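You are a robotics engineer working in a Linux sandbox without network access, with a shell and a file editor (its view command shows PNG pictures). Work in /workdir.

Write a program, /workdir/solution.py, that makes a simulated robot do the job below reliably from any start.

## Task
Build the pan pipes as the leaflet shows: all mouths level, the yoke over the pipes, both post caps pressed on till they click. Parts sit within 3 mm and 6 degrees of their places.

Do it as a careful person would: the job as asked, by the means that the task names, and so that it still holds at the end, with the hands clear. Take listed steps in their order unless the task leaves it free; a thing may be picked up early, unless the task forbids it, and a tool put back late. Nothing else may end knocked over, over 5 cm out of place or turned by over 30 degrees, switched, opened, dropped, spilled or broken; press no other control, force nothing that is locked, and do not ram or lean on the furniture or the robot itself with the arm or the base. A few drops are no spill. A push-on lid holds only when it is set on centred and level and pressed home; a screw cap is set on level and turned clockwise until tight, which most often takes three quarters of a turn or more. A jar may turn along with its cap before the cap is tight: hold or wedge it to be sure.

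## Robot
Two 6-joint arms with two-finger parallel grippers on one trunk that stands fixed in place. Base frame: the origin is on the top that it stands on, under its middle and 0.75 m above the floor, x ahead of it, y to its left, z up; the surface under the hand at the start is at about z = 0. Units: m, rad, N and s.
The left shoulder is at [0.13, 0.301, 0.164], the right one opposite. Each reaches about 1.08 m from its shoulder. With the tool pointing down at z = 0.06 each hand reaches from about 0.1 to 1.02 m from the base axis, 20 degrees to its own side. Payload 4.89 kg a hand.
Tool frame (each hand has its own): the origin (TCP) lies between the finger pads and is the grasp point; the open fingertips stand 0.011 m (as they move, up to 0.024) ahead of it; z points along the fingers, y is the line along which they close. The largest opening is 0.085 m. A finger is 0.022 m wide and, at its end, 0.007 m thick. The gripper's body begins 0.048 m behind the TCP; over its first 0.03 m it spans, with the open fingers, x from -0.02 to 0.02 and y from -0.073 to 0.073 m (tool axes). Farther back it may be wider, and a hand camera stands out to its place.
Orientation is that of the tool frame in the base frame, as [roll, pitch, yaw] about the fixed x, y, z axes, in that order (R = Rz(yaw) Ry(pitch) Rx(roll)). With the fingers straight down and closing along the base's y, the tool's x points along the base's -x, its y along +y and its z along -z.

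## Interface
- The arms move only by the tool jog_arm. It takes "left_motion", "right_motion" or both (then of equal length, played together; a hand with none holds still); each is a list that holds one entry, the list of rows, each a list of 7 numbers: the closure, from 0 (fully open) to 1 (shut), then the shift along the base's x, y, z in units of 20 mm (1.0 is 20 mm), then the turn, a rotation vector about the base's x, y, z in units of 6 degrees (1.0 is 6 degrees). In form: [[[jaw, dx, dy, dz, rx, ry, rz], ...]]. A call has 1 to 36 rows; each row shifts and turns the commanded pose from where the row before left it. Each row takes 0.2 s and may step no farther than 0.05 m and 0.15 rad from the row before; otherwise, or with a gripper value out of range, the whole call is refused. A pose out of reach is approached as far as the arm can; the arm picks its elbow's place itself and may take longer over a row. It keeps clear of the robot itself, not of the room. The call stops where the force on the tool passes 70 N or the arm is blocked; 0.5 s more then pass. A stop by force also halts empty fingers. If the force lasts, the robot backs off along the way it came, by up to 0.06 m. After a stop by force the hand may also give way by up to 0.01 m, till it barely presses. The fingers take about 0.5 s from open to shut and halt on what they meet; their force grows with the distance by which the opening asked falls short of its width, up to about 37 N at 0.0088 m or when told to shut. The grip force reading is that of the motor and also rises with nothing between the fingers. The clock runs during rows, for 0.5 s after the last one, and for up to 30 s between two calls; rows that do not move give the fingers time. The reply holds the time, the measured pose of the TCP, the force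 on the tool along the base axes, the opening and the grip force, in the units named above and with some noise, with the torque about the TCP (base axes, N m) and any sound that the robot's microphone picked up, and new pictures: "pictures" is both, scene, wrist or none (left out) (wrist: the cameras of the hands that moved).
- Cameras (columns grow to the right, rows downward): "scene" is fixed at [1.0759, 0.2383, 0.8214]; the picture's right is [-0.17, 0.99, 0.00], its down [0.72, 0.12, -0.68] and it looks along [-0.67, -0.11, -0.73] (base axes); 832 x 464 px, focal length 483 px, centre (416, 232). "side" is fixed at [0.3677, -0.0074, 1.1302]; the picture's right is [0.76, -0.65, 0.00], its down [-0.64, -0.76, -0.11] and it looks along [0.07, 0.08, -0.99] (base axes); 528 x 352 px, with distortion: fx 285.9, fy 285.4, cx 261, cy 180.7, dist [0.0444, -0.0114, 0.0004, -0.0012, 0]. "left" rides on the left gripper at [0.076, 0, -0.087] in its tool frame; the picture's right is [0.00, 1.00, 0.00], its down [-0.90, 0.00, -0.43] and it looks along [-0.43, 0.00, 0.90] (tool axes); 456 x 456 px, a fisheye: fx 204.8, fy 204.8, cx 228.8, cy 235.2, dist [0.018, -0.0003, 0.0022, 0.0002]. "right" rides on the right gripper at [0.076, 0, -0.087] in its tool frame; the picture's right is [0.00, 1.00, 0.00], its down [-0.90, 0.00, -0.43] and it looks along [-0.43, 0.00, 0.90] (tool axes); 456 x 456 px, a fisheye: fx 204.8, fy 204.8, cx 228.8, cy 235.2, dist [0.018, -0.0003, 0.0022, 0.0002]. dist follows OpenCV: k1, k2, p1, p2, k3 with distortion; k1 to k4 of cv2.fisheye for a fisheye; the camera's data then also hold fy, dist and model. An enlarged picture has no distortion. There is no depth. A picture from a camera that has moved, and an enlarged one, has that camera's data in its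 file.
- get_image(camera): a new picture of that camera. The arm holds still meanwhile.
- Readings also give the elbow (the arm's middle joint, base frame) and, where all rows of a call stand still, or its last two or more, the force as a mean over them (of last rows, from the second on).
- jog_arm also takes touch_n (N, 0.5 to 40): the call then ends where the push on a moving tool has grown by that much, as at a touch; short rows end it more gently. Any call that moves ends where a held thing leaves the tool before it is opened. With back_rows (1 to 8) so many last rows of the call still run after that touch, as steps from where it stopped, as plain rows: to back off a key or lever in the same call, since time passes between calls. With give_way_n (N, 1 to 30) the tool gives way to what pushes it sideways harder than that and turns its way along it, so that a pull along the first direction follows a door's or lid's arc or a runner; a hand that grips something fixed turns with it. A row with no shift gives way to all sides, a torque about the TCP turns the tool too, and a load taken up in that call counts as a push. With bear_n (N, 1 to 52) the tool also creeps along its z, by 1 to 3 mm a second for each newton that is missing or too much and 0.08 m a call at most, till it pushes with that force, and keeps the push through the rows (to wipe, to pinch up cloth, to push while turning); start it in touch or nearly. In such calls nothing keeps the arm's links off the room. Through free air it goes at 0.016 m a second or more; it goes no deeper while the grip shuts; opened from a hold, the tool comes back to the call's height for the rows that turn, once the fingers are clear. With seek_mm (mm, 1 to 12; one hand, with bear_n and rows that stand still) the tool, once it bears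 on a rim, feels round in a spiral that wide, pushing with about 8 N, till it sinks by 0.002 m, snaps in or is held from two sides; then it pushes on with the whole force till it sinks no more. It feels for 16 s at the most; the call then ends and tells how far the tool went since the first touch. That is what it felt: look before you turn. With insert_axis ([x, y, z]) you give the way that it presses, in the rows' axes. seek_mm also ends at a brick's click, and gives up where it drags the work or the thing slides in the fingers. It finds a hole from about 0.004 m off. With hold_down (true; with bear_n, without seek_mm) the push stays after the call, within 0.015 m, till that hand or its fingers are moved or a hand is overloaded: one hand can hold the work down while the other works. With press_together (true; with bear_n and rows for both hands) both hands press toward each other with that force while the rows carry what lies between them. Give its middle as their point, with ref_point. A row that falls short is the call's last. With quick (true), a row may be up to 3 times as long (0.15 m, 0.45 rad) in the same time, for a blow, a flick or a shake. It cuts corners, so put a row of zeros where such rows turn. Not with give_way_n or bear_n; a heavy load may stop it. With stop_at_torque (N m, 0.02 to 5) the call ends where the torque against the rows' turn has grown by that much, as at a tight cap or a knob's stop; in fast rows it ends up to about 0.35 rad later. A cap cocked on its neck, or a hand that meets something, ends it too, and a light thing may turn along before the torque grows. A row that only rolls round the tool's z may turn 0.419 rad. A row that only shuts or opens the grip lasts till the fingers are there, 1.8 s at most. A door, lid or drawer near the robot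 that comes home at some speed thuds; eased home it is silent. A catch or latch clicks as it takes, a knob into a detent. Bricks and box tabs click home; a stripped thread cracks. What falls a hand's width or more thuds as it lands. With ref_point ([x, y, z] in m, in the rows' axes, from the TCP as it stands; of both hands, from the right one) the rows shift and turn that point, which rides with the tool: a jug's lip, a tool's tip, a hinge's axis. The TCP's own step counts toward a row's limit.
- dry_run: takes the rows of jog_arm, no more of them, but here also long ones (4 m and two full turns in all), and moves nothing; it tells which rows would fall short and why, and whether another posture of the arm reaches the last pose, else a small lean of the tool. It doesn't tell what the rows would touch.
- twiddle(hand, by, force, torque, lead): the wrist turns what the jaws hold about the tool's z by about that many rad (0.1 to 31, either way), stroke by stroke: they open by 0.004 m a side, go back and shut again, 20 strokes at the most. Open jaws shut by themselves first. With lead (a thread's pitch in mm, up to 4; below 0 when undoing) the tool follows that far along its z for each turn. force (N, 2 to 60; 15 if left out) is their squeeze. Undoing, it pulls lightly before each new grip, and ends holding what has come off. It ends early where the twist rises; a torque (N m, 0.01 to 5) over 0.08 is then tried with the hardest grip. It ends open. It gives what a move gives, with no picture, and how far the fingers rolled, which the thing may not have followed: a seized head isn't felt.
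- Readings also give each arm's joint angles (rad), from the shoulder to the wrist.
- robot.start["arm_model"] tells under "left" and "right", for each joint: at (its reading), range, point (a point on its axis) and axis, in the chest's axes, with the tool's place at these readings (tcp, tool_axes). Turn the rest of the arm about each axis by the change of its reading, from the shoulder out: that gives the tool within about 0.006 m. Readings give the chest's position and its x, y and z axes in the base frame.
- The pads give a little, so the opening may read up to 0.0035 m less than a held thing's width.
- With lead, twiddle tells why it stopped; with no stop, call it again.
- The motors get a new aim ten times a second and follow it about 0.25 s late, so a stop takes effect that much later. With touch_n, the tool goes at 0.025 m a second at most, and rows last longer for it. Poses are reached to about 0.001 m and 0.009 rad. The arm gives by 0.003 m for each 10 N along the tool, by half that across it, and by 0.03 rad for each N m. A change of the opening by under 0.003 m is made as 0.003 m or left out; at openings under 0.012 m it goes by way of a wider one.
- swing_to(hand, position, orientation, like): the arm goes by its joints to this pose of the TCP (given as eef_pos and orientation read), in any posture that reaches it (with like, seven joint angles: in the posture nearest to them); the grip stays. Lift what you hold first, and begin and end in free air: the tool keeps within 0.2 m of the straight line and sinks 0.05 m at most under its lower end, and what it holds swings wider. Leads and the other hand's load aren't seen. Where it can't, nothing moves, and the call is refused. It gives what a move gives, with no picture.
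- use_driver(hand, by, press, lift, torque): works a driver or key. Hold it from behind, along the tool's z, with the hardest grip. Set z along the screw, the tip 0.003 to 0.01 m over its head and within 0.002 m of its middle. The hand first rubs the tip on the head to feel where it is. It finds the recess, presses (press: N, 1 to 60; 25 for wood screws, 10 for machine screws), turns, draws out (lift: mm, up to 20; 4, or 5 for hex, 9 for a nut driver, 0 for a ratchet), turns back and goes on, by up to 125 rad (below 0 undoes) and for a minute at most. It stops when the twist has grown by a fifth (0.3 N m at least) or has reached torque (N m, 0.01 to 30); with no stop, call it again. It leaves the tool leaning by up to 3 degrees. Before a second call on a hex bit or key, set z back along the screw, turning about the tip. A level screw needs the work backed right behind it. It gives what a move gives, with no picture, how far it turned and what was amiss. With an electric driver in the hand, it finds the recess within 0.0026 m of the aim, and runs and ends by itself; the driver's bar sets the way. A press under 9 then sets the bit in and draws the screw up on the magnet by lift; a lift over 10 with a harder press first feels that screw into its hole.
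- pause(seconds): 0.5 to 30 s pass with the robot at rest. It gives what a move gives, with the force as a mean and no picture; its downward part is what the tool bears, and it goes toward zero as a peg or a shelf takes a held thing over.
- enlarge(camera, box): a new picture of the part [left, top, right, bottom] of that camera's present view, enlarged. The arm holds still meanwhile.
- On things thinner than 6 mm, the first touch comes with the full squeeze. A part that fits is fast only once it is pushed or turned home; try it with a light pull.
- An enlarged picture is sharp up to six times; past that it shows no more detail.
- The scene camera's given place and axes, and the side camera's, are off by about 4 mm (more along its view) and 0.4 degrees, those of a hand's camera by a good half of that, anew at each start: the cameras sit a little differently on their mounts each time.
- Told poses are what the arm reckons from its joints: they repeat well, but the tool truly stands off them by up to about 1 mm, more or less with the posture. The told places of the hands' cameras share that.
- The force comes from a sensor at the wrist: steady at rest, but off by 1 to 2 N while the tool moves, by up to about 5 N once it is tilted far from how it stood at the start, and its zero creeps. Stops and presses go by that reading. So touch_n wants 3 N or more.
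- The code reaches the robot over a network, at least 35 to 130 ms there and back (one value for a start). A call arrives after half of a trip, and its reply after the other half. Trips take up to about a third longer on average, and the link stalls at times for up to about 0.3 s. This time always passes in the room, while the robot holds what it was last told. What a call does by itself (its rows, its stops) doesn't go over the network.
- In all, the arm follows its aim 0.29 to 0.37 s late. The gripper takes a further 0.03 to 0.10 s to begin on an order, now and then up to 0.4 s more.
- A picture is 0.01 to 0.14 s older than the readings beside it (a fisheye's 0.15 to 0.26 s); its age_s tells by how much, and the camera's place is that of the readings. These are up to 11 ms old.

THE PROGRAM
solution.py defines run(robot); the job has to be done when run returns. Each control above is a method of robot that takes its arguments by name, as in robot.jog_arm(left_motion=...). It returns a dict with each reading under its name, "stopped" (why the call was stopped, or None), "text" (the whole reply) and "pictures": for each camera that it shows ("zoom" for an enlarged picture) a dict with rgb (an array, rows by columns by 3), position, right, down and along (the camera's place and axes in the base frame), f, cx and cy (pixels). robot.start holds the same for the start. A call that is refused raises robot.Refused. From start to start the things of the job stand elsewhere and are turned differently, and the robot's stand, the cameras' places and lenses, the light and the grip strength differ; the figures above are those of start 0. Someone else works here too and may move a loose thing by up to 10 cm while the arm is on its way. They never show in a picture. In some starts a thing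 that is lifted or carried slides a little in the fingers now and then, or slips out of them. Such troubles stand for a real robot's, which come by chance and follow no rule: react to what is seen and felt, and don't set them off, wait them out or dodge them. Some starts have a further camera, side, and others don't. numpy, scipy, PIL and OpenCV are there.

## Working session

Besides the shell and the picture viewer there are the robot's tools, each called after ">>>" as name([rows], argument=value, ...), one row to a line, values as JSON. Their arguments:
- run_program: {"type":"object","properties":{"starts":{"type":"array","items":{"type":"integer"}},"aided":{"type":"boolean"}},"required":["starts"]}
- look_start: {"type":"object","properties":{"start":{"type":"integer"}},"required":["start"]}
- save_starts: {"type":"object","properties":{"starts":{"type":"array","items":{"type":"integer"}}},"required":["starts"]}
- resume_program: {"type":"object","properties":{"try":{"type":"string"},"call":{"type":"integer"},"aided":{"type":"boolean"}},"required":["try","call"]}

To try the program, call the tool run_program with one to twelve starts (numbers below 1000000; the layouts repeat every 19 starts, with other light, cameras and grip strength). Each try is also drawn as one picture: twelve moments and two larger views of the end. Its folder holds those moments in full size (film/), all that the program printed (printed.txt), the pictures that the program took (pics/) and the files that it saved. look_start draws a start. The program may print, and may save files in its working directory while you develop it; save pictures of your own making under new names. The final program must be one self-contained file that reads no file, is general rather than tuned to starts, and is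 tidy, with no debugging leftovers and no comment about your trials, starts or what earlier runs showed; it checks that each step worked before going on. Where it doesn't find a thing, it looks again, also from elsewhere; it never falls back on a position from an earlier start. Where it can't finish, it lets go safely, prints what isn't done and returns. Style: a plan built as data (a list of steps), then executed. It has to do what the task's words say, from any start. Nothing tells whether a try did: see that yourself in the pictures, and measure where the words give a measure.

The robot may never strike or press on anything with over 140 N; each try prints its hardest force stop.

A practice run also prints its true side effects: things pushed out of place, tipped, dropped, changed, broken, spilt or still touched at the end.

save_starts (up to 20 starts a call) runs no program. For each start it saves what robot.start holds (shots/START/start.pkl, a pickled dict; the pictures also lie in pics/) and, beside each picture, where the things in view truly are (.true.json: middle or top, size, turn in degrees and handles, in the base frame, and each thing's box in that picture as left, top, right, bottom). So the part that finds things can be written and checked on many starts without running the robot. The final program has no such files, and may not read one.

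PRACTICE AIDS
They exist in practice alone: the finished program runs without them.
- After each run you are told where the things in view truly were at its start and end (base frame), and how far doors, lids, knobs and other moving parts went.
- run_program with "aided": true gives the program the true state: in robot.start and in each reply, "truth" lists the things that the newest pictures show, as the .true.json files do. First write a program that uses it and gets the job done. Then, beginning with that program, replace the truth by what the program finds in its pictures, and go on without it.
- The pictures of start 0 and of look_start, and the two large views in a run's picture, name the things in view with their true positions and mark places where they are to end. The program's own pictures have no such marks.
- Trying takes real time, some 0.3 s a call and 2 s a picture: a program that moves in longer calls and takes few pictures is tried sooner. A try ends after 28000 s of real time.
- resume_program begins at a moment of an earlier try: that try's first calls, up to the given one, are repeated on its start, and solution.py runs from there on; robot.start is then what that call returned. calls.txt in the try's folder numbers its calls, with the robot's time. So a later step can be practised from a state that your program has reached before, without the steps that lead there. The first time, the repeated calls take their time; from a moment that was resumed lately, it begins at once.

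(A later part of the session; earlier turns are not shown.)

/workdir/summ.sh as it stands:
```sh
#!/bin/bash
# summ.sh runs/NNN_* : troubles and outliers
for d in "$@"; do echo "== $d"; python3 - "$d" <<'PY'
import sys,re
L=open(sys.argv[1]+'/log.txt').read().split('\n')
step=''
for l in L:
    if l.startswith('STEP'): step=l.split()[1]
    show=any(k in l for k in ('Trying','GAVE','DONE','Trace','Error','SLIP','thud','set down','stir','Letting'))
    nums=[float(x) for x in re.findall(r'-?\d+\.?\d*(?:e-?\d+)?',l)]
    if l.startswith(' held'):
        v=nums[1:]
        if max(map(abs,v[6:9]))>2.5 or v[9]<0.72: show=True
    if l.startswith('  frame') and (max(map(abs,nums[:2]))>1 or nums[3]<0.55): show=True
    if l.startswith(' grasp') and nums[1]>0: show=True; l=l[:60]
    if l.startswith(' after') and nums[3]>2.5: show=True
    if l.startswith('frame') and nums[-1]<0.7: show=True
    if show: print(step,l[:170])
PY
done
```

>>> run_program(starts=[60,61,62,63,64,65,66,67,68,69])

```text
start 60: the program ran to its end; ended at 525 s after 299 calls; force stops 0; side effects: none; picture: runs/033_start60/film.png
truly, at the start (base frame, m): do pipe middle [0.405, 0.32, 0.096], turned -90.0 degrees; re pipe middle [0.305, -0.1, 0.087], turned -90.0 degrees; mi pipe middle [0.305, 0.39, 0.079], turned -90.0 degrees; fa pipe middle [0.405, -0.17, 0.075], turned -90.0 degrees; sol pipe middle [0.305, 0.32, 0.069], turned -90.0 degrees; la pipe middle [0.305, -0.24, 0.063], turned -90.0 degrees; si pipe middle [0.305, 0.46, 0.057], turned -90.0 degrees; high do pipe middle [0.405, -0.1, 0.055], turned -90.0 degrees; high re pipe middle [0.405, 0.39, 0.051], turned -90.0 degrees; pipe yoke middle [0.215, 0.11, 0.025], turned -90.0 degrees; post cap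 middle [0.429, 0.471, 0.017], turned 3.0 degrees; post cap middle [0.473, -0.117, 0.017], turned -149.0 degrees; bar lamp arm middle [0.475, 0.896, 0.322], turned to -0.0 degrees (shut 0.0, open 50.0); pan pipe frame middle [0.36, 0.11, 0.09], turned -90.0 degrees; electric pencil sharpener start key middle [0.555, 0.262, 0.112], slid to -0.0 (shut 0.0, open 0.003); bar lamp middle [0.475, 0.795, 0.142], turned 0.0 degrees
truly, at the end (base frame, m): do pipe middle [0.36, 0.192, 0.11], turned -90.0 degrees; re pipe middle [0.36, 0.171, 0.119], turned -90.0 degrees; mi pipe middle [0.36, 0.151, 0.127], turned -90.0 degrees; fa pipe middle [0.36, 0.13, 0.131], turned -90.0 degrees; sol pipe middle [0.36, 0.11, 0.137], turned -90.0 degrees; la pipe middle [0.36, 0.089, 0.143], turned -90.0 degrees; si pipe middle [0.36, 0.069, 0.148], turned -90.0 degrees; high do pipe middle [0.36, 0.048, 0.151], turned -90.0 degrees; high re pipe middle [0.36, 0.028, 0.155], turned -90.0 degrees; pipe yoke middle [0.36, 0.11, 0.159], turned -90.0 degrees; post cap middle [0.36, 0.216, 0.171], turned 3.0 degrees; post cap middle [0.36, 0.004, 0.171], turned -97.0 degrees; pan pipe frame middle [0.36, 0.11, 0.09], turned -90.0 degrees; record card middle [0.23, -0.917, 0.001], turned -86.0 degrees; card terminal six key middle [0.259, -0.784, 0.028], slid to -0.0 (shut 0.0, open 0.003); card terminal three key middle [0.28, -0.784, 0.028], slid to -0.0 (shut 0.0, open 0.003)
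truly, parts that move: bar lamp arm turns from 0 (shut) to 50 (open) degrees: -0 at the start, -0 to -0 on the way, -0 at the end; electric pencil sharpener start key slides from 0 (shut) to 3 (open) mm: -0 at the start, -0 to -0 on the way, -0 at the end; bar lamp switch turns from 0 (shut) to 24 (open) degrees: -0 at the start, -0 to -0 on the way, -0 at the end; card terminal three key slides from 0 (shut) to 3 (open) mm: -0 at the start, -0 to -0 on the way, -0 at the end; card terminal six key slides from 0 (shut) to 3 (open) mm: -0 at the start, -0 to -0 on the way, -0 at the end; electric pencil sharpener shavings drawer slides from 0 (shut) to 70 (open) mm: 0 at the start, 0 to 0 on the way, 0 at the end; label printer battery cover turns from 0 (shut) to 115 (open) degrees: 0 at the start, 0 to 0 on the way, 0 at the end; label printer letter q key slides from 0 (shut) to 3 (open) mm: -0 at the start, -0 to -0 on the way, -0 at the end

start 61: the program ran to its end; ended at 524 s after 322 calls; force stops 0; side effects: none; picture: runs/033_start61/film.png
truly, at the start (base frame, m): do pipe middle [0.405, 0.32, 0.096], turned -90.0 degrees; re pipe middle [0.305, -0.1, 0.087], turned -90.0 degrees; mi pipe middle [0.305, 0.39, 0.079], turned -90.0 degrees; fa pipe middle [0.405, -0.17, 0.075], turned -90.0 degrees; sol pipe middle [0.305, 0.32, 0.069], turned -90.0 degrees; la pipe middle [0.305, -0.24, 0.063], turned -90.0 degrees; si pipe middle [0.305, 0.46, 0.057], turned -90.0 degrees; high do pipe middle [0.405, -0.1, 0.055], turned -90.0 degrees; high re pipe middle [0.405, 0.39, 0.051], turned -90.0 degrees; pipe yoke middle [0.215, 0.11, 0.025], turned -90.0 degrees; post cap middle [0.16, 0.347, 0.017], turned 33.0 degrees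; post cap middle [0.198, -0.145, 0.017], turned 97.0 degrees; electric pencil sharpener start key middle [0.555, 0.262, 0.112], slid to -0.0 (shut 0.0, open 0.003); battery charger plug middle [0.745, -0.05, 0.075], turned -90.0 degrees; battery charger middle [0.578, 0.02, 0.014], turned -90.0 degrees; bar lamp plug middle [0.745, 0.51, 0.075], turned -90.0 degrees
truly, at the end (base frame, m): do pipe middle [0.36, 0.192, 0.11], turned -71.0 degrees; re pipe middle [0.36, 0.171, 0.119], turned -90.0 degrees; mi pipe middle [0.36, 0.151, 0.127], turned -90.0 degrees; fa pipe middle [0.361, 0.131, 0.131], turned -90.0 degrees; sol pipe middle [0.361, 0.11, 0.137], turned -90.0 degrees; la pipe middle [0.361, 0.089, 0.143], turned -107.0 degrees; si pipe middle [0.36, 0.069, 0.148], turned -90.0 degrees; high do pipe middle [0.361, 0.048, 0.151], turned -90.0 degrees; high re pipe middle [0.361, 0.028, 0.155], turned -90.0 degrees; pipe yoke middle [0.36, 0.11, 0.159], turned -90.0 degrees; post cap middle [0.36, 0.004, 0.171], turned 32.0 degrees; post cap middle [0.36, 0.216, 0.171], turned 97.0 degrees; pan pipe frame middle [0.36, 0.11, 0.09], turned -90.0 degrees; record card middle [0.23, -0.917, 0.001], turned -86.0 degrees; card terminal six key middle [0.259, -0.784, 0.028], slid to -0.0 (shut 0.0, open 0.003); card terminal three key middle [0.28, -0.784, 0.028], slid to -0.0 (shut 0.0, open 0.003)
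truly, parts that move: electric pencil sharpener start key slides from 0 (shut) to 3 (open) mm: -0 at the start, -0 to -0 on the way, -0 at the end; card terminal eight key slides from 0 (shut) to 3 (open) mm: -0 at the start, -0 to -0 on the way, -0 at the end; electric pencil sharpener shavings drawer slides from 0 (shut) to 70 (open) mm: 0 at the start, 0 to 0 on the way, 0 at the end; label printer battery cover turns from 0 (shut) to 115 (open) degrees: 0 at the start, 0 to 0 on the way, 0 at the end; label printer letter q key slides from 0 (shut) to 3 (open) mm: -0 at the start, -0 to -0 on the way, -0 at the end; label printer letter w key slides from 0 (shut) to 3 (open) mm: -0 at the start, -0 to -0 on the way, -0 at the end; label printer letter a key slides from 0 (shut) to 3 (open) mm: -0 at the start, -0 to -0 on the way, -0 at the end; card terminal six key slides from 0 (shut) to 3 (open) mm: -0 at the start, -0 to -0 on the way, -0 at the end

start 62: the program ran to its end; ended at 688 s after 388 calls; force stops 0; side effects: none; picture: runs/033_start62/film.png
truly, at the start (base frame, m): do pipe middle [0.405, 0.37, 0.096], turned -90.0 degrees; re pipe middle [0.305, -0.05, 0.087], turned -90.0 degrees; mi pipe middle [0.305, 0.44, 0.079], turned -90.0 degrees; fa pipe middle [0.405, -0.12, 0.075], turned -90.0 degrees; sol pipe middle [0.305, 0.37, 0.069], turned -90.0 degrees; la pipe middle [0.305, -0.19, 0.063], turned -90.0 degrees; si pipe middle [0.305, 0.51, 0.057], turned -90.0 degrees; high do pipe middle [0.405, -0.05, 0.055], turned -90.0 degrees; high re pipe middle [0.405, 0.44, 0.051], turned -90.0 degrees; pipe yoke middle [0.215, 0.16, 0.025], turned -90.0 degrees; post cap middle [0.172, 0.272, 0.017], turned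 147.0 degrees; post cap middle [0.236, -0.1, 0.017], turned -54.0 degrees; pan pipe frame middle [0.36, 0.16, 0.09], turned -90.0 degrees; pan pipe work board middle [0.325, 0.16, 0.016], turned -90.0 degrees; bar lamp arm middle [0.475, 0.946, 0.322], turned to -0.0 degrees (shut 0.0, open 50.0); bar lamp plug middle [0.745, 0.56, 0.075], turned -90.0 degrees
truly, at the end (base frame, m): do pipe middle [0.361, 0.242, 0.11], turned -79.0 degrees; re pipe middle [0.36, 0.221, 0.119], turned -90.0 degrees; mi pipe middle [0.36, 0.201, 0.127], turned -90.0 degrees; fa pipe middle [0.36, 0.181, 0.131], turned -90.0 degrees; sol pipe middle [0.36, 0.16, 0.137], turned -90.0 degrees; la pipe middle [0.36, 0.14, 0.143], turned -90.0 degrees; si pipe middle [0.36, 0.119, 0.148], turned -73.0 degrees; high do pipe middle [0.36, 0.099, 0.151], turned -90.0 degrees; high re pipe middle [0.36, 0.078, 0.155], turned -90.0 degrees; pipe yoke middle [0.361, 0.16, 0.159], turned -90.0 degrees; post cap middle [0.36, 0.054, 0.171], turned 147.0 degrees; post cap middle [0.36, 0.266, 0.171], turned -59.0 degrees; pan pipe frame middle [0.36, 0.16, 0.09], turned -90.0 degrees; rubber stamp middle [0.23, -1.0, 0.034], turned -90.0 degrees; pan pipe work board middle [0.325, 0.16, 0.016], turned -90.0 degrees; record card middle [0.23, -0.867, 0.001], turned -86.0 degrees
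truly, parts that move: bar lamp arm turns from 0 (shut) to 50 (open) degrees: -0 at the start, -0 to -0 on the way, -0 at the end; electric pencil sharpener start key slides from 0 (shut) to 3 (open) mm: -0 at the start, -0 to -0 on the way, -0 at the end; electric pencil sharpener shavings drawer slides from 0 (shut) to 70 (open) mm: 0 at the start, 0 to 0 on the way, 0 at the end; battery charger back bay spring slides from 0 (shut) to 3 (open) mm: -0 at the start, -0 to -0 on the way, -0 at the end; label printer battery cover turns from 0 (shut) to 115 (open) degrees: 0 at the start, 0 to 0 on the way, 0 at the end; label printer letter q key slides from 0 (shut) to 3 (open) mm: -0 at the start, -0 to -0 on the way, -0 at the end; label printer letter w key slides from 0 (shut) to 3 (open) mm: -0 at the start, -0 to -0 on the way, -0 at the end; label printer letter a key slides from 0 (shut) to 3 (open) mm: -0 at the start, -0 to -0 on the way, -0 at the end

start 63: the program ran to its end; ended at 638 s after 377 calls; force stops 0; side effects: none; picture: runs/033_start63/film.png
truly, at the start (base frame, m): do pipe middle [0.405, 0.37, 0.096], turned -90.0 degrees; re pipe middle [0.305, -0.05, 0.087], turned -90.0 degrees; mi pipe middle [0.305, 0.44, 0.079], turned -90.0 degrees; fa pipe middle [0.405, -0.12, 0.075], turned -90.0 degrees; sol pipe middle [0.305, 0.37, 0.069], turned -90.0 degrees; la pipe middle [0.305, -0.19, 0.063], turned -90.0 degrees; si pipe middle [0.305, 0.51, 0.057], turned -90.0 degrees; high do pipe middle [0.405, -0.05, 0.055], turned -90.0 degrees; high re pipe middle [0.405, 0.44, 0.051], turned -90.0 degrees; pipe yoke middle [0.215, 0.16, 0.025], turned -90.0 degrees; post cap middle [0.197, 0.329, 0.017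], turned 7.0 degrees; post cap middle [0.157, 0.232, 0.017], turned 149.0 degrees; bar lamp arm middle [0.475, 0.946, 0.322], turned to -0.0 degrees (shut 0.0, open 50.0); pan pipe frame middle [0.36, 0.16, 0.09], turned -90.0 degrees; bar lamp middle [0.475, 0.845, 0.142], turned 0.0 degrees; pan pipe work board middle [0.325, 0.16, 0.016], turned -90.0 degrees
truly, at the end (base frame, m): do pipe middle [0.36, 0.242, 0.11], turned -90.0 degrees; re pipe middle [0.36, 0.221, 0.119], turned -90.0 degrees; mi pipe middle [0.36, 0.201, 0.127], turned -90.0 degrees; fa pipe middle [0.36, 0.18, 0.131], turned -90.0 degrees; sol pipe middle [0.36, 0.159, 0.137], turned -75.0 degrees; la pipe middle [0.36, 0.139, 0.143], turned -90.0 degrees; si pipe middle [0.361, 0.119, 0.148], turned -90.0 degrees; high do pipe middle [0.36, 0.098, 0.151], turned -90.0 degrees; high re pipe middle [0.36, 0.078, 0.155], turned -90.0 degrees; pipe yoke middle [0.36, 0.16, 0.159], turned -90.0 degrees; post cap middle [0.36, 0.266, 0.171], turned 39.0 degrees; post cap middle [0.36, 0.054, 0.171], turned 149.0 degrees; pan pipe frame middle [0.36, 0.16, 0.09], turned -90.0 degrees; rubber stamp middle [0.23, -1.0, 0.034], turned -90.0 degrees; pan pipe work board middle [0.325, 0.16, 0.016], turned -90.0 degrees; record card middle [0.23, -0.867, 0.001], turned -86.0 degrees
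truly, parts that move: bar lamp arm turns from 0 (shut) to 50 (open) degrees: -0 at the start, -0 to -0 on the way, -0 at the end; card terminal six key slides from 0 (shut) to 3 (open) mm: -0 at the start, -0 to -0 on the way, -0 at the end; card terminal three key slides from 0 (shut) to 3 (open) mm: -0 at the start, -0 to -0 on the way, -0 at the end; electric pencil sharpener start key slides from 0 (shut) to 3 (open) mm: -0 at the start, -0 to -0 on the way, -0 at the end; electric pencil sharpener shavings drawer slides from 0 (shut) to 70 (open) mm: 0 at the start, 0 to 0 on the way, 0 at the end; label printer battery cover turns from 0 (shut) to 115 (open) degrees: 0 at the start, 0 to 0 on the way, 0 at the end; label printer letter q key slides from 0 (shut) to 3 (open) mm: -0 at the start, -0 to -0 on the way, -0 at the end; label printer letter w key slides from 0 (shut) to 3 (open) mm: -0 at the start, -0 to -0 on the way, -0 at the end

start 64: the program ran to its end; ended at 529 s after 318 calls; force stops 0; side effects: none; picture: runs/033_start64/film.png
truly, at the start (base frame, m): do pipe middle [0.405, 0.52, 0.096], turned -90.0 degrees; re pipe middle [0.305, 0.1, 0.087], turned -90.0 degrees; mi pipe middle [0.305, 0.59, 0.079], turned -90.0 degrees; fa pipe middle [0.405, 0.03, 0.075], turned -90.0 degrees; sol pipe middle [0.305, 0.52, 0.069], turned -90.0 degrees; la pipe middle [0.305, -0.04, 0.063], turned -90.0 degrees; si pipe middle [0.305, 0.66, 0.057], turned -90.0 degrees; high do pipe middle [0.405, 0.1, 0.055], turned -90.0 degrees; high re pipe middle [0.405, 0.59, 0.051], turned -90.0 degrees; pipe yoke middle [0.215, 0.31, 0.025], turned -90.0 degrees; post cap middle [0.397, 0.688, 0.017], turned -120.0 degrees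; post cap middle [0.289, 0.205, 0.017], turned 69.0 degrees; electric pencil sharpener start key middle [0.555, 0.462, 0.112], slid to -0.0 (shut 0.0, open 0.003); pan pipe frame middle [0.36, 0.31, 0.09], turned -90.0 degrees; electric pencil sharpener middle [0.59, 0.45, 0.055], turned -90.0 degrees; pan pipe work board middle [0.325, 0.31, 0.016], turned -90.0 degrees
truly, at the end (base frame, m): do pipe middle [0.36, 0.392, 0.11], turned -90.0 degrees; re pipe middle [0.36, 0.372, 0.119], turned -90.0 degrees; mi pipe middle [0.36, 0.351, 0.127], turned -90.0 degrees; fa pipe middle [0.36, 0.331, 0.131], turned -79.0 degrees; sol pipe middle [0.36, 0.31, 0.137], turned -73.0 degrees; la pipe middle [0.36, 0.289, 0.143], turned -90.0 degrees; si pipe middle [0.36, 0.269, 0.148], turned -90.0 degrees; high do pipe middle [0.36, 0.249, 0.151], turned -90.0 degrees; high re pipe middle [0.36, 0.228, 0.155], turned -90.0 degrees; pipe yoke middle [0.36, 0.31, 0.159], turned -90.0 degrees; post cap middle [0.36, 0.416, 0.171], turned -120.0 degrees; post cap middle [0.36, 0.204, 0.171], turned 69.0 degrees; pan pipe frame middle [0.36, 0.31, 0.09], turned -90.0 degrees; rubber stamp middle [0.23, -0.85, 0.034], turned -90.0 degrees; pan pipe work board middle [0.325, 0.31, 0.016], turned -90.0 degrees; battery charger middle [0.578, 0.22, 0.014], turned -90.0 degrees
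truly, parts that move: electric pencil sharpener start key slides from 0 (shut) to 3 (open) mm: -0 at the start, -0 to -0 on the way, -0 at the end; electric pencil sharpener shavings drawer slides from 0 (shut) to 70 (open) mm: 0 at the start, 0 to 0 on the way, 0 at the end; label printer battery cover turns from 0 (shut) to 115 (open) degrees: 0 at the start, 0 to 0 on the way, 0 at the end; label printer letter q key slides from 0 (shut) to 3 (open) mm: -0 at the start, -0 to -0 on the way, -0 at the end; label printer letter w key slides from 0 (shut) to 3 (open) mm: -0 at the start, -0 to -0 on the way, -0 at the end; label printer letter a key slides from 0 (shut) to 3 (open) mm: -0 at the start, -0 to -0 on the way, -0 at the end; label printer letter z key slides from 0 (shut) to 3 (open) mm: -0 at the start, -0 to -0 on the way, -0 at the end

start 65: the program ran to its end; ended at 554 s after 305 calls; force stops 0; side effects: none; picture: runs/033_start65/film.png
truly, at the start (base frame, m): do pipe middle [0.405, 0.37, 0.096], turned -90.0 degrees; re pipe middle [0.305, -0.05, 0.087], turned -90.0 degrees; mi pipe middle [0.305, 0.44, 0.079], turned -90.0 degrees; fa pipe middle [0.405, -0.12, 0.075], turned -90.0 degrees; sol pipe middle [0.305, 0.37, 0.069], turned -90.0 degrees; la pipe middle [0.305, -0.19, 0.063], turned -90.0 degrees; si pipe middle [0.305, 0.51, 0.057], turned -90.0 degrees; high do pipe middle [0.405, -0.05, 0.055], turned -90.0 degrees; high re pipe middle [0.405, 0.44, 0.051], turned -90.0 degrees; pipe yoke middle [0.215, 0.16, 0.025], turned -90.0 degrees; post cap middle [0.47, 0.278, 0.017], turned 109.0 degrees; post cap middle [0.262, -0.005, 0.017], turned -126.0 degrees; pan pipe frame middle [0.36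, 0.16, 0.09], turned -90.0 degrees; electric pencil sharpener start key middle [0.555, 0.312, 0.112], slid to -0.0 (shut 0.0, open 0.003); pan pipe work board middle [0.325, 0.16, 0.016], turned -90.0 degrees; electric pencil sharpener middle [0.59, 0.3, 0.055], turned -90.0 degrees
truly, at the end (base frame, m): do pipe middle [0.36, 0.242, 0.11], turned -90.0 degrees; re pipe middle [0.36, 0.222, 0.119], turned -74.0 degrees; mi pipe middle [0.36, 0.201, 0.127], turned -90.0 degrees; fa pipe middle [0.361, 0.181, 0.131], turned -90.0 degrees; sol pipe middle [0.361, 0.16, 0.137], turned -90.0 degrees; la pipe middle [0.361, 0.14, 0.143], turned -90.0 degrees; si pipe middle [0.361, 0.119, 0.148], turned -90.0 degrees; high do pipe middle [0.361, 0.099, 0.151], turned -100.0 degrees; high re pipe middle [0.361, 0.078, 0.155], turned -90.0 degrees; pipe yoke middle [0.36, 0.16, 0.159], turned -90.0 degrees; post cap middle [0.36, 0.054, 0.171], turned 161.0 degrees; post cap middle [0.361, 0.266, 0.171], turned -125.0 degrees; pan pipe frame middle [0.36, 0.16, 0.09], turned -90.0 degrees; rubber stamp middle [0.23, -1.0, 0.034], turned -90.0 degrees; pan pipe work board middle [0.325, 0.16, 0.016], turned -90.0 degrees; record card middle [0.23, -0.867, 0.001], turned -86.0 degrees
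truly, parts that move: electric pencil sharpener start key slides from 0 (shut) to 3 (open) mm: -0 at the start, -0 to -0 on the way, -0 at the end; electric pencil sharpener shavings drawer slides from 0 (shut) to 70 (open) mm: 0 at the start, 0 to 0 on the way, 0 at the end; battery charger front bay spring slides from 0 (shut) to 3 (open) mm: -0 at the start, -0 to -0 on the way, -0 at the end; battery charger back bay spring slides from 0 (shut) to 3 (open) mm: -0 at the start, -0 to -0 on the way, -0 at the end; label printer battery cover turns from 0 (shut) to 115 (open) degrees: 0 at the start, 0 to 0 on the way, 0 at the end; label printer letter q key slides from 0 (shut) to 3 (open) mm: -0 at the start, -0 to -0 on the way, -0 at the end; label printer letter w key slides from 0 (shut) to 3 (open) mm: -0 at the start, -0 to -0 on the way, -0 at the end; label printer letter a key slides from 0 (shut) to 3 (open) mm: -0 at the start, -0 to -0 on the way, -0 at the end

start 66: the program ran to its end; ended at 673 s after 421 calls; force stops 0; side effects: none; picture: runs/033_start66/film.png
truly, at the start (base frame, m): do pipe middle [0.405, 0.52, 0.096], turned -90.0 degrees; re pipe middle [0.305, 0.1, 0.087], turned -90.0 degrees; mi pipe middle [0.305, 0.59, 0.079], turned -90.0 degrees; fa pipe middle [0.405, 0.03, 0.075], turned -90.0 degrees; sol pipe middle [0.305, 0.52, 0.069], turned -90.0 degrees; la pipe middle [0.305, -0.04, 0.063], turned -90.0 degrees; si pipe middle [0.305, 0.66, 0.057], turned -90.0 degrees; high do pipe middle [0.405, 0.1, 0.055], turned -90.0 degrees; high re pipe middle [0.405, 0.59, 0.051], turned -90.0 degrees; pipe yoke middle [0.215, 0.31, 0.025], turned -90.0 degrees; post cap middle [0.471, 0.341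, 0.017], turned 36.0 degrees; post cap middle [0.491, 0.246, 0.017], turned -164.0 degrees; bar lamp arm middle [0.475, 1.096, 0.322], turned to -0.0 degrees (shut 0.0, open 50.0); headphones middle [0.122, 0.945, 0.02], turned 100.0 degrees; bar lamp middle [0.475, 0.995, 0.142], turned 0.0 degrees; label printer battery cover middle [0.351, -0.155, 0.032], turned to 0.0 degrees (shut 0.0, open 115.0)
truly, at the end (base frame, m): do pipe middle [0.361, 0.392, 0.11], turned -90.0 degrees; re pipe middle [0.361, 0.371, 0.119], turned -90.0 degrees; mi pipe middle [0.36, 0.351, 0.127], turned -90.0 degrees; fa pipe middle [0.361, 0.331, 0.131], turned -90.0 degrees; sol pipe middle [0.36, 0.31, 0.137], turned -100.0 degrees; la pipe middle [0.361, 0.29, 0.143], turned -80.0 degrees; si pipe middle [0.361, 0.269, 0.148], turned -90.0 degrees; high do pipe middle [0.361, 0.249, 0.151], turned -90.0 degrees; high re pipe middle [0.361, 0.228, 0.155], turned -72.0 degrees; pipe yoke middle [0.361, 0.309, 0.159], turned -90.0 degrees; post cap middle [0.36, 0.416, 0.171], turned 15.0 degrees; post cap middle [0.36, 0.204, 0.171], turned -167.0 degrees; pan pipe frame middle [0.36, 0.31, 0.09], turned -90.0 degrees; rubber stamp middle [0.23, -0.85, 0.034], turned -90.0 degrees; pan pipe work board middle [0.325, 0.31, 0.016], turned -90.0 degrees; battery charger middle [0.578, 0.22, 0.014], turned -90.0 degrees
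truly, parts that move: bar lamp arm turns from 0 (shut) to 50 (open) degrees: -0 at the start, -0 to -0 on the way, -0 at the end; label printer battery cover turns from 0 (shut) to 115 (open) degrees: 0 at the start, 0 to 0 on the way, 0 at the end; electric pencil sharpener start key slides from 0 (shut) to 3 (open) mm: -0 at the start, -0 to -0 on the way, -0 at the end; electric pencil sharpener shavings drawer slides from 0 (shut) to 70 (open) mm: 0 at the start, 0 to 0 on the way, 0 at the end; label printer letter q key slides from 0 (shut) to 3 (open) mm: -0 at the start, -0 to -0 on the way, -0 at the end; label printer letter w key slides from 0 (shut) to 3 (open) mm: -0 at the start, -0 to -0 on the way, -0 at the end; label printer letter a key slides from 0 (shut) to 3 (open) mm: -0 at the start, -0 to -0 on the way, -0 at the end; label printer letter z key slides from 0 (shut) to 3 (open) mm: -0 at the start, -0 to -0 on the way, -0 at the end

start 67: the program ran to its end; ended at 619 s after 344 calls; force stops 0; side effects: none; picture: runs/033_start67/film.png
truly, at the start (base frame, m): do pipe middle [0.405, 0.37, 0.096], turned -90.0 degrees; re pipe middle [0.305, -0.05, 0.087], turned -90.0 degrees; mi pipe middle [0.305, 0.44, 0.079], turned -90.0 degrees; fa pipe middle [0.405, -0.12, 0.075], turned -90.0 degrees; sol pipe middle [0.305, 0.37, 0.069], turned -90.0 degrees; la pipe middle [0.305, -0.19, 0.063], turned -90.0 degrees; si pipe middle [0.305, 0.51, 0.057], turned -90.0 degrees; high do pipe middle [0.405, -0.05, 0.055], turned -90.0 degrees; high re pipe middle [0.405, 0.44, 0.051], turned -90.0 degrees; pipe yoke middle [0.215, 0.16, 0.025], turned -90.0 degrees; post cap middle [0.146, 0.188, 0.008], turned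 139.0 degrees; post cap middle [0.287, 0.201, 0.017], turned -126.0 degrees; bar lamp arm middle [0.475, 0.946, 0.322], turned to -0.0 degrees (shut 0.0, open 50.0); bar lamp middle [0.475, 0.845, 0.142], turned 0.0 degrees; bar lamp switch middle [0.44, 0.845, 0.023], turned to -0.0 degrees (shut 0.0, open 24.0); headphones middle [0.122, 0.795, 0.02], turned 100.0 degrees
truly, at the end (base frame, m): do pipe middle [0.36, 0.242, 0.11], turned -90.0 degrees; re pipe middle [0.36, 0.222, 0.119], turned -91.0 degrees; mi pipe middle [0.36, 0.201, 0.127], turned -90.0 degrees; fa pipe middle [0.36, 0.18, 0.131], turned -90.0 degrees; sol pipe middle [0.361, 0.16, 0.137], turned -90.0 degrees; la pipe middle [0.361, 0.139, 0.143], turned -90.0 degrees; si pipe middle [0.361, 0.119, 0.148], turned -90.0 degrees; high do pipe middle [0.361, 0.099, 0.151], turned -90.0 degrees; high re pipe middle [0.361, 0.078, 0.155], turned -90.0 degrees; pipe yoke middle [0.36, 0.16, 0.159], turned -90.0 degrees; post cap middle [0.36, 0.266, 0.171], turned -168.0 degrees; post cap middle [0.36, 0.054, 0.171], turned -89.0 degrees; pan pipe frame middle [0.36, 0.16, 0.09], turned -90.0 degrees; rubber stamp middle [0.23, -1.0, 0.034], turned -90.0 degrees; pan pipe work board middle [0.325, 0.16, 0.016], turned -90.0 degrees; record card middle [0.23, -0.867, 0.001], turned -86.0 degrees
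truly, parts that move: bar lamp arm turns from 0 (shut) to 50 (open) degrees: -0 at the start, -0 to -0 on the way, -0 at the end; bar lamp switch turns from 0 (shut) to 24 (open) degrees: -0 at the start, -0 to -0 on the way, -0 at the end; electric pencil sharpener start key slides from 0 (shut) to 3 (open) mm: -0 at the start, -0 to -0 on the way, -0 at the end; electric pencil sharpener shavings drawer slides from 0 (shut) to 70 (open) mm: 0 at the start, 0 to 0 on the way, 0 at the end; label printer battery cover turns from 0 (shut) to 115 (open) degrees: 0 at the start, 0 to 0 on the way, 0 at the end; label printer letter q key slides from 0 (shut) to 3 (open) mm: -0 at the start, -0 to -0 on the way, -0 at the end; label printer letter w key slides from 0 (shut) to 3 (open) mm: -0 at the start, -0 to -0 on the way, -0 at the end; label printer letter a key slides from 0 (shut) to 3 (open) mm: -0 at the start, -0 to -0 on the way, -0 at the end

start 68: the program ran to its end; ended at 545 s after 303 calls; force stops 0; side effects: none; picture: runs/033_start68/film.png
truly, at the start (base frame, m): do pipe middle [0.405, 0.32, 0.096], turned -90.0 degrees; re pipe middle [0.305, -0.1, 0.087], turned -90.0 degrees; mi pipe middle [0.305, 0.39, 0.079], turned -90.0 degrees; fa pipe middle [0.405, -0.17, 0.075], turned -90.0 degrees; sol pipe middle [0.305, 0.32, 0.069], turned -90.0 degrees; la pipe middle [0.305, -0.24, 0.063], turned -90.0 degrees; si pipe middle [0.305, 0.46, 0.057], turned -90.0 degrees; high do pipe middle [0.405, -0.1, 0.055], turned -90.0 degrees; high re pipe middle [0.405, 0.39, 0.051], turned -90.0 degrees; pipe yoke middle [0.215, 0.11, 0.025], turned -90.0 degrees; post cap middle [0.439, 0.34, 0.017], turned -115.0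 degrees; post cap middle [0.168, 0.099, 0.017], turned 178.0 degrees; pan pipe frame middle [0.36, 0.11, 0.09], turned -90.0 degrees; electric pencil sharpener start key middle [0.555, 0.262, 0.112], slid to -0.0 (shut 0.0, open 0.003); battery charger middle [0.578, 0.02, 0.014], turned -90.0 degrees; electric pencil sharpener middle [0.59, 0.25, 0.055], turned -90.0 degrees
truly, at the end (base frame, m): do pipe middle [0.36, 0.191, 0.11], turned -90.0 degrees; re pipe middle [0.36, 0.171, 0.119], turned -72.0 degrees; mi pipe middle [0.36, 0.151, 0.127], turned -90.0 degrees; fa pipe middle [0.36, 0.13, 0.131], turned -90.0 degrees; sol pipe middle [0.36, 0.11, 0.137], turned -80.0 degrees; la pipe middle [0.36, 0.089, 0.143], turned -90.0 degrees; si pipe middle [0.36, 0.069, 0.148], turned -90.0 degrees; high do pipe middle [0.36, 0.048, 0.151], turned -90.0 degrees; high re pipe middle [0.36, 0.027, 0.155], turned -90.0 degrees; pipe yoke middle [0.36, 0.11, 0.159], turned -90.0 degrees; post cap middle [0.36, 0.216, 0.171], turned -70.0 degrees; post cap middle [0.36, 0.004, 0.171], turned -107.0 degrees; pan pipe frame middle [0.36, 0.11, 0.09], turned -90.0 degrees; record card middle [0.23, -0.917, 0.001], turned -86.0 degrees; card terminal six key middle [0.259, -0.784, 0.028], slid to -0.0 (shut 0.0, open 0.003); card terminal three key middle [0.28, -0.784, 0.028], slid to -0.0 (shut 0.0, open 0.003)
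truly, parts that move: electric pencil sharpener start key slides from 0 (shut) to 3 (open) mm: -0 at the start, -0 to -0 on the way, -0 at the end; card terminal three key slides from 0 (shut) to 3 (open) mm: -0 at the start, -0 to -0 on the way, -0 at the end; card terminal six key slides from 0 (shut) to 3 (open) mm: -0 at the start, -0 to -0 on the way, -0 at the end; card terminal nine key slides from 0 (shut) to 3 (open) mm: -0 at the start, -0 to -0 on the way, -0 at the end; card terminal confirm key slides from 0 (shut) to 3 (open) mm: -0 at the start, -0 to -0 on the way, -0 at the end; electric pencil sharpener shavings drawer slides from 0 (shut) to 70 (open) mm: 0 at the start, 0 to 0 on the way, 0 at the end; label printer battery cover turns from 0 (shut) to 115 (open) degrees: 0 at the start, 0 to 0 on the way, 0 at the end; label printer letter q key slides from 0 (shut) to 3 (open) mm: -0 at the start, -0 to -0 on the way, -0 at the end

start 69: the program ran to its end; ended at 527 s after 329 calls; force stops 0; side effects: none; picture: runs/033_start69/film.png
truly, at the start (base frame, m): do pipe middle [0.405, 0.52, 0.096], turned -90.0 degrees; re pipe middle [0.305, 0.1, 0.087], turned -90.0 degrees; mi pipe middle [0.305, 0.59, 0.079], turned -90.0 degrees; fa pipe middle [0.405, 0.03, 0.075], turned -90.0 degrees; sol pipe middle [0.305, 0.52, 0.069], turned -90.0 degrees; la pipe middle [0.305, -0.04, 0.063], turned -90.0 degrees; si pipe middle [0.305, 0.66, 0.057], turned -90.0 degrees; high do pipe middle [0.405, 0.1, 0.055], turned -90.0 degrees; high re pipe middle [0.405, 0.59, 0.051], turned -90.0 degrees; pipe yoke middle [0.215, 0.31, 0.025], turned -90.0 degrees; post cap middle [0.147, 0.316, 0.008], turned -9.0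 degrees; post cap middle [0.379, 0.149, 0.017], turned -76.0 degrees; headphones middle [0.122, 0.945, 0.02], turned 100.0 degrees; wireless charging pad middle [0.58, -0.02, 0.006], turned -90.0 degrees; bar lamp arm middle [0.475, 1.096, 0.322], turned to -0.0 degrees (shut 0.0, open 50.0); battery charger middle [0.578, 0.22, 0.014], turned -90.0 degrees
truly, at the end (base frame, m): do pipe middle [0.36, 0.392, 0.11], turned -90.0 degrees; re pipe middle [0.36, 0.372, 0.119], turned -90.0 degrees; mi pipe middle [0.36, 0.351, 0.127], turned -90.0 degrees; fa pipe middle [0.36, 0.331, 0.131], turned -90.0 degrees; sol pipe middle [0.361, 0.31, 0.137], turned -90.0 degrees; la pipe middle [0.361, 0.289, 0.143], turned -90.0 degrees; si pipe middle [0.36, 0.269, 0.148], turned -90.0 degrees; high do pipe middle [0.36, 0.249, 0.151], turned -90.0 degrees; high re pipe middle [0.36, 0.228, 0.155], turned -90.0 degrees; pipe yoke middle [0.36, 0.309, 0.159], turned -90.0 degrees; post cap middle [0.147, 0.316, 0.008], turned -9.0 degrees; post cap middle [0.36, 0.416, 0.171], turned -75.0 degrees; pan pipe work board middle [0.325, 0.31, 0.016], turned -90.0 degrees; pan pipe frame middle [0.36, 0.31, 0.09], turned -90.0 degrees; rubber stamp middle [0.23, -0.85, 0.034], turned -90.0 degrees; record card middle [0.23, -0.717, 0.001], turned -86.0 degrees
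truly, parts that move: bar lamp arm turns from 0 (shut) to 50 (open) degrees: -0 at the start, -0 to -0 on the way, -0 at the end; bar lamp switch turns from 0 (shut) to 24 (open) degrees: -0 at the start, -0 to -0 on the way, -0 at the end; electric pencil sharpener start key slides from 0 (shut) to 3 (open) mm: -0 at the start, -0 to -0 on the way, -0 at the end; electric pencil sharpener shavings drawer slides from 0 (shut) to 70 (open) mm: 0 at the start, 0 to 0 on the way, 0 at the end; label printer battery cover turns from 0 (shut) to 115 (open) degrees: 0 at the start, 0 to 0 on the way, 0 at the end; label printer letter q key slides from 0 (shut) to 3 (open) mm: -0 at the start, -0 to -0 on the way, -0 at the end; label printer letter w key slides from 0 (shut) to 3 (open) mm: -0 at the start, -0 to -0 on the way, -0 at the end; label printer letter a key slides from 0 (shut) to 3 (open) mm: -0 at the start, -0 to -0 on the way, -0 at the end
```

```bash
cd /workdir && ./summ.sh runs/033_* | cut -c1-150; sed -n '/^STEP 14/,$p' runs/033_start69/log.txt | cut -c1-200 | head -50
```

```text
== runs/033_start60
12  stir [360.  216.  178.8] None [1.8 0.1 1.6]
14  stir [360.    4.8 178.5] None [0.6 0.4 3.2]
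16 DONE 524.5
== runs/033_start61
12  stir [360.2 215.8 179.3] None [ 0.5 -0.6  0.7]
14  grasp post cap 142 30 1.18 9.0 32.0
14  set down [185.2 139.9  24. ] [  0.  142.7  30. ] 0.06691156630731157
14  stir [361.2   4.7 178.7] None [-0.4 -1.5  2.7]
16 DONE 524.1
== runs/033_start62
2  held 1 [ 0.1  0.1 -3.3] [-5.8  0.3 -0. ] [ 0.1 -0.9 -3.3] 0.91 0.0152 0 0
2  after [359.7 242.5  25.7] 2.6 None [-0.4  0.   3.4]
2  after [359.8 242.4  25.7] 2.6 None [-0.8 -0.1  3.4]
5  after [359.8 180.4  66.9] 2.7 None [-0.9 -0.1  0.1]
5  after [359.6 180.3  66.8] 2.6 None [ 0.2 -0.1  3. ]
7  after [359.1 139.6  96.5] 7.0 None [-0.3 -0.3  0.9]
9  after [360.1  98.8 107.9] 2.8 None [-0.6 -0.1  0.8]
12 Trying to put on the first cap: the post cap is not where it was.
14  grasp post cap 142 15 0.94 9.0 32.0
14  set down [224.6 169.5  24. ] [  0.  142.3  15. ] 0.06565038172781826
14  stir [359.6  54.4 185.1] None [-0.7 -1.9  0.5]
16 DONE 688.3
== runs/033_start63
12  grasp post cap 105 22 1.04 9.0 32.0
12 Trying to put on the first cap: the post cap is not where it was.
12  stir [359.9 265.5 179.2] None [0.6 0.2 0.5]
14  grasp post cap 172 15 0.93 9.0 32.0
14  set down [204.9 168.9  24. ] [  0.  172.6  15. ] 0.07152165792809308
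16 DONE 638.3
== runs/033_start64
11  grasp yoke 90 22 1.06 9.0 46.0
12  stir [360.1 415.8 183.7] None [ 2.1 -0.3  0.5]
14  grasp post cap 22 30 1.27 9.0 32.0
14  set down [245.7 140.2  24. ] [ 0.  22.7 30.1] 0.06623946541129345
14  stir [359.6 204.6 180.6] None [ 2.9 -0.1  1.7]
16 DONE 529.3
== runs/033_start65
7  after [359.6 139.3  92.6] 3.0 None [-0.2 -1.7 -0.5]
11  held 19 [ 0.7  0.2 -0.1] [-0.   1.2 -6. ] [ 0.6  0.2 -0.1] 0.68 0.0316 0.005 -0.1
11  held 20 [-0.8 -0.5 -3.9] [  0.1 -46.9   5.3] [-0.4 -0.5 -3.9] 0.64 0.0316 0.005 -0.1
11  stir [360.  160.1 162.3] None [-0.8 -0.3  2.3]
12  stir [360.7 266.6 178.4] None [-2.9 -4.6  1.6]
16 DONE 553.5
== runs/033_start66
11  grasp yoke 90 22 1.06 9.0 46.0
11  stir [360.2 309.3 174.4] None [0.7 0.8 0.6]
12  grasp post cap 112 15 1.33 9.0 32.0
12  set down [465.6 160.1  24. ] [ 0.  90.  14.9] 0.09722812059705072
12  stir [360.3 415.4 181.5] None [0.3 0.  0. ]
14    HEARD thud 497.2 [420.9 217.3 259.4]
14    SLIP 497.2 [420.9 217.3 259.4] stopped in row 15 (left hand): the held thing left the tool; the commanded pose is now the measured one
14 Trying to put on the second cap: the part slipped out of the fingers.
14  set down [390.8 -34.5  17. ] [ 90.  226.9  -0.1] 0.06568870947003111
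14  grasp post cap 226 45 0.41 9.0 32.0
14  set down [382.4 -41.8  24. ] [  0. 210. -15.] 0.0667696871409537
14  stir [360.2 203.2 179.9] None [0.8 0.4 3.3]
16 DONE 672.9
== runs/033_start67
4  after [359.6 199.5  67.6] 10.7 None [-0.4  0.5  0.5]
9  held 15 [-1.  -0.1  0.3] [-1.8  5.7 -0.2] [-1.5 -0.3  0.3] 0.71 0.0157 -0.006 -0.15
10  held 17 [-0.6 -1.4  1.1] [5.5 6.6 0. ] [-1.2 -0.9  1.1] 0.67 0.0157 -0.006 -0.15
11  held 19 [0.8 0.1 3.2] [  0.2  44.8 -11.1] [0.5 0.1 3.3] 0.64 0.0318 0.005 -0.1
12  grasp post cap 180 15 1.2 0.0 32.0
12  set down [185.7 149.3  24. ] [  0.  180.   14.8] 0.06783063708465797
12  stir [360.  265.1 179.3] None [1.1 0.5 0.5]
14  grasp post cap 22 30 1.26 9.0 32.0
14  set down [245.7 189.3  24. ] [ 0.  60.  29.8] 0.0659380253507332
14  stir [360.6  53.4 183.9] None [-1.6 -2.1  0.6]
16 DONE 618.9
== runs/033_start68
8  after [360.1  68.8 104.7] 4.5 None [0.6 0.  0.5]
10  after [359.5  27.7 118.4] 4.4 None [0.4 0.8 0.9]
11  held 20 [-0.3 -0.3 -2.9] [ -0.1 -47.7   0.8] [ 0.  -0.3 -2.8] 0.65 0.0316 0.005 -0.1
12  stir [359.8 215.4 180.5] None [0.9 0.  0.8]
16 DONE 545.4
== runs/033_start69
11  grasp yoke 90 22 1.09 9.0 46.0
11  stir [360.4 310.2 167.5] None [-0.2 -0.6 -1.3]
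12  grasp post cap 90 38 1.37 9.0 32.0
12  set down [465.1 160.1  24. ] [ 0.  90.3 37.9] 0.06702207885167494
12  stir [360.1 415.6 178.3] None [ 0.1 -0.9 -0.1]
14  grasp post cap 150 30 1.18 9.0 32.0
14 Trying to put on the second cap: the left hand fell short: out of reach.
14 Trying to put on the second cap: the left hand fell short: out of reach.
14 Trying to put on the second cap: the left hand fell short: out of reach.
14 Trying to put on the second cap: the left hand fell short: out of reach.
14 Trying to put on the second cap: the left hand fell short: out of reach.
14 GAVE UP
14 Traceback (most recent call last):
14     print("GAVE UP"); job.let_go(); return
STEP 14 put on the second cap 496.6
 grasp post cap 150 30 1.18 9.0 32.0
  cap [146.9 315.8  24. ] 0.88 0.95
   again [0.4 0.6 2.1]
   again [0.4 0.6 2.1]
   again [0.4 0.6 2.1]
Trying to put on the second cap: the left hand fell short: out of reach.
   again [   0.5    0.  -108.4]
   again [   0.6    0.  -108.3]
   again [   0.6    0.  -108.3]
Trying to put on the second cap: the left hand fell short: out of reach.
   again [   0.     0.  -108.3]
   again [   0.     0.  -108.3]
   again [   0.     0.  -108.3]
Trying to put on the second cap: the left hand fell short: out of reach.
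   again [   0.     0.  -108.3]
   again [   0.     0.  -108.3]
   again [   0.     0.  -108.3]
Trying to put on the second cap: the left hand fell short: out of reach.
   again [   0.     0.  -108.3]
   again [   0.     0.  -108.3]
   again [   0.     0.  -108.3]
Trying to put on the second cap: the left hand fell short: out of reach.
GAVE UP
   again [   0.     0.  -168.3]
   again [   0.     0.  -168.3]
   again [   0.     0.  -168.3]
Traceback (most recent call last):
  File "solution.py", line 1799, in run
    print("GAVE UP"); job.let_go(); return
                      ~~~~~~~~~~^^
  File "solution.py", line 1727, in let_go
    self.withdraw()
    ~~~~~~~~~~~~~^^
  File "solution.py", line 1700, in withdraw
    arm.move(Pose([*arm.aim.p[:2], max(arm.aim.p[2], SAFE_HEIGHT + 0.06)], arm.aim.R))
    ~~~~~~~~^^^^^^^^^^^^^^^^^^^^^^^^^^^^^^^^^^^^^^^^^^^^^^^^^^^^^^^^^^^^^^^^^^^^^^^^^^
  File "solution.py", line 461, in move
    raise Trouble(f"the {self.side} hand fell short: {reply['stopped'] or 'out of reach'}")
<run_path>.Trouble: the left hand fell short: out of reach
```

```bash
cd /workdir && tail -32 runs/033_start69/calls.txt | cut -c1-420; grep -l "" runs/02*_start{12,31,50}/log.txt; for d in runs/02*_start{12,31,50}; do echo $d; grep "grasp post cap" $d/log.txt; done
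```

```text
298 497.7 s dry_run
299 497.8 s dry_run
300 497.9 s dry_run
301 497.9 s dry_run
302 498.0 s dry_run
303 498.0 s dry_run
304 498.1 s dry_run
305 498.2 s dry_run
306 503.0 s jog_arm
307 503.1 s enlarge
308 504.8 s jog_arm
309 506.5 s jog_arm
310 508.2 s jog_arm
311 509.4 s jog_arm
312 510.7 s jog_arm
313 511.6 s jog_arm
314 512.5 s jog_arm
315 513.8 s jog_arm
316 514.7 s jog_arm
317 515.5 s jog_arm
318 516.4 s jog_arm
319 517.7 s jog_arm
320 518.6 s jog_arm
321 519.5 s jog_arm
322 520.4 s jog_arm
323 521.6 s jog_arm
324 522.5 s jog_arm
325 523.4 s jog_arm
326 524.5 s jog_arm
327 525.4 s jog_arm
328 526.3 s jog_arm
329 527.2 s jog_arm
runs/020_start12/log.txt
runs/021_start12/log.txt
runs/023_start12/log.txt
runs/022_start31/log.txt
runs/024_start50/log.txt
runs/020_start12
runs/021_start12
runs/023_start12
runs/022_start31
 grasp post cap 45 22 1.03 None
 grasp post cap 90 0 0.05 None
 grasp post cap 142 30 3.06 None
runs/024_start50
 grasp post cap 128 30 1.06 7.5
 grasp post cap 90 30 1.13 0.0
 grasp post cap 90 0 0.03 9.0
 grasp post cap 172 22 1.0 9.0
 grasp post cap 270 0 0.05 9.0
```

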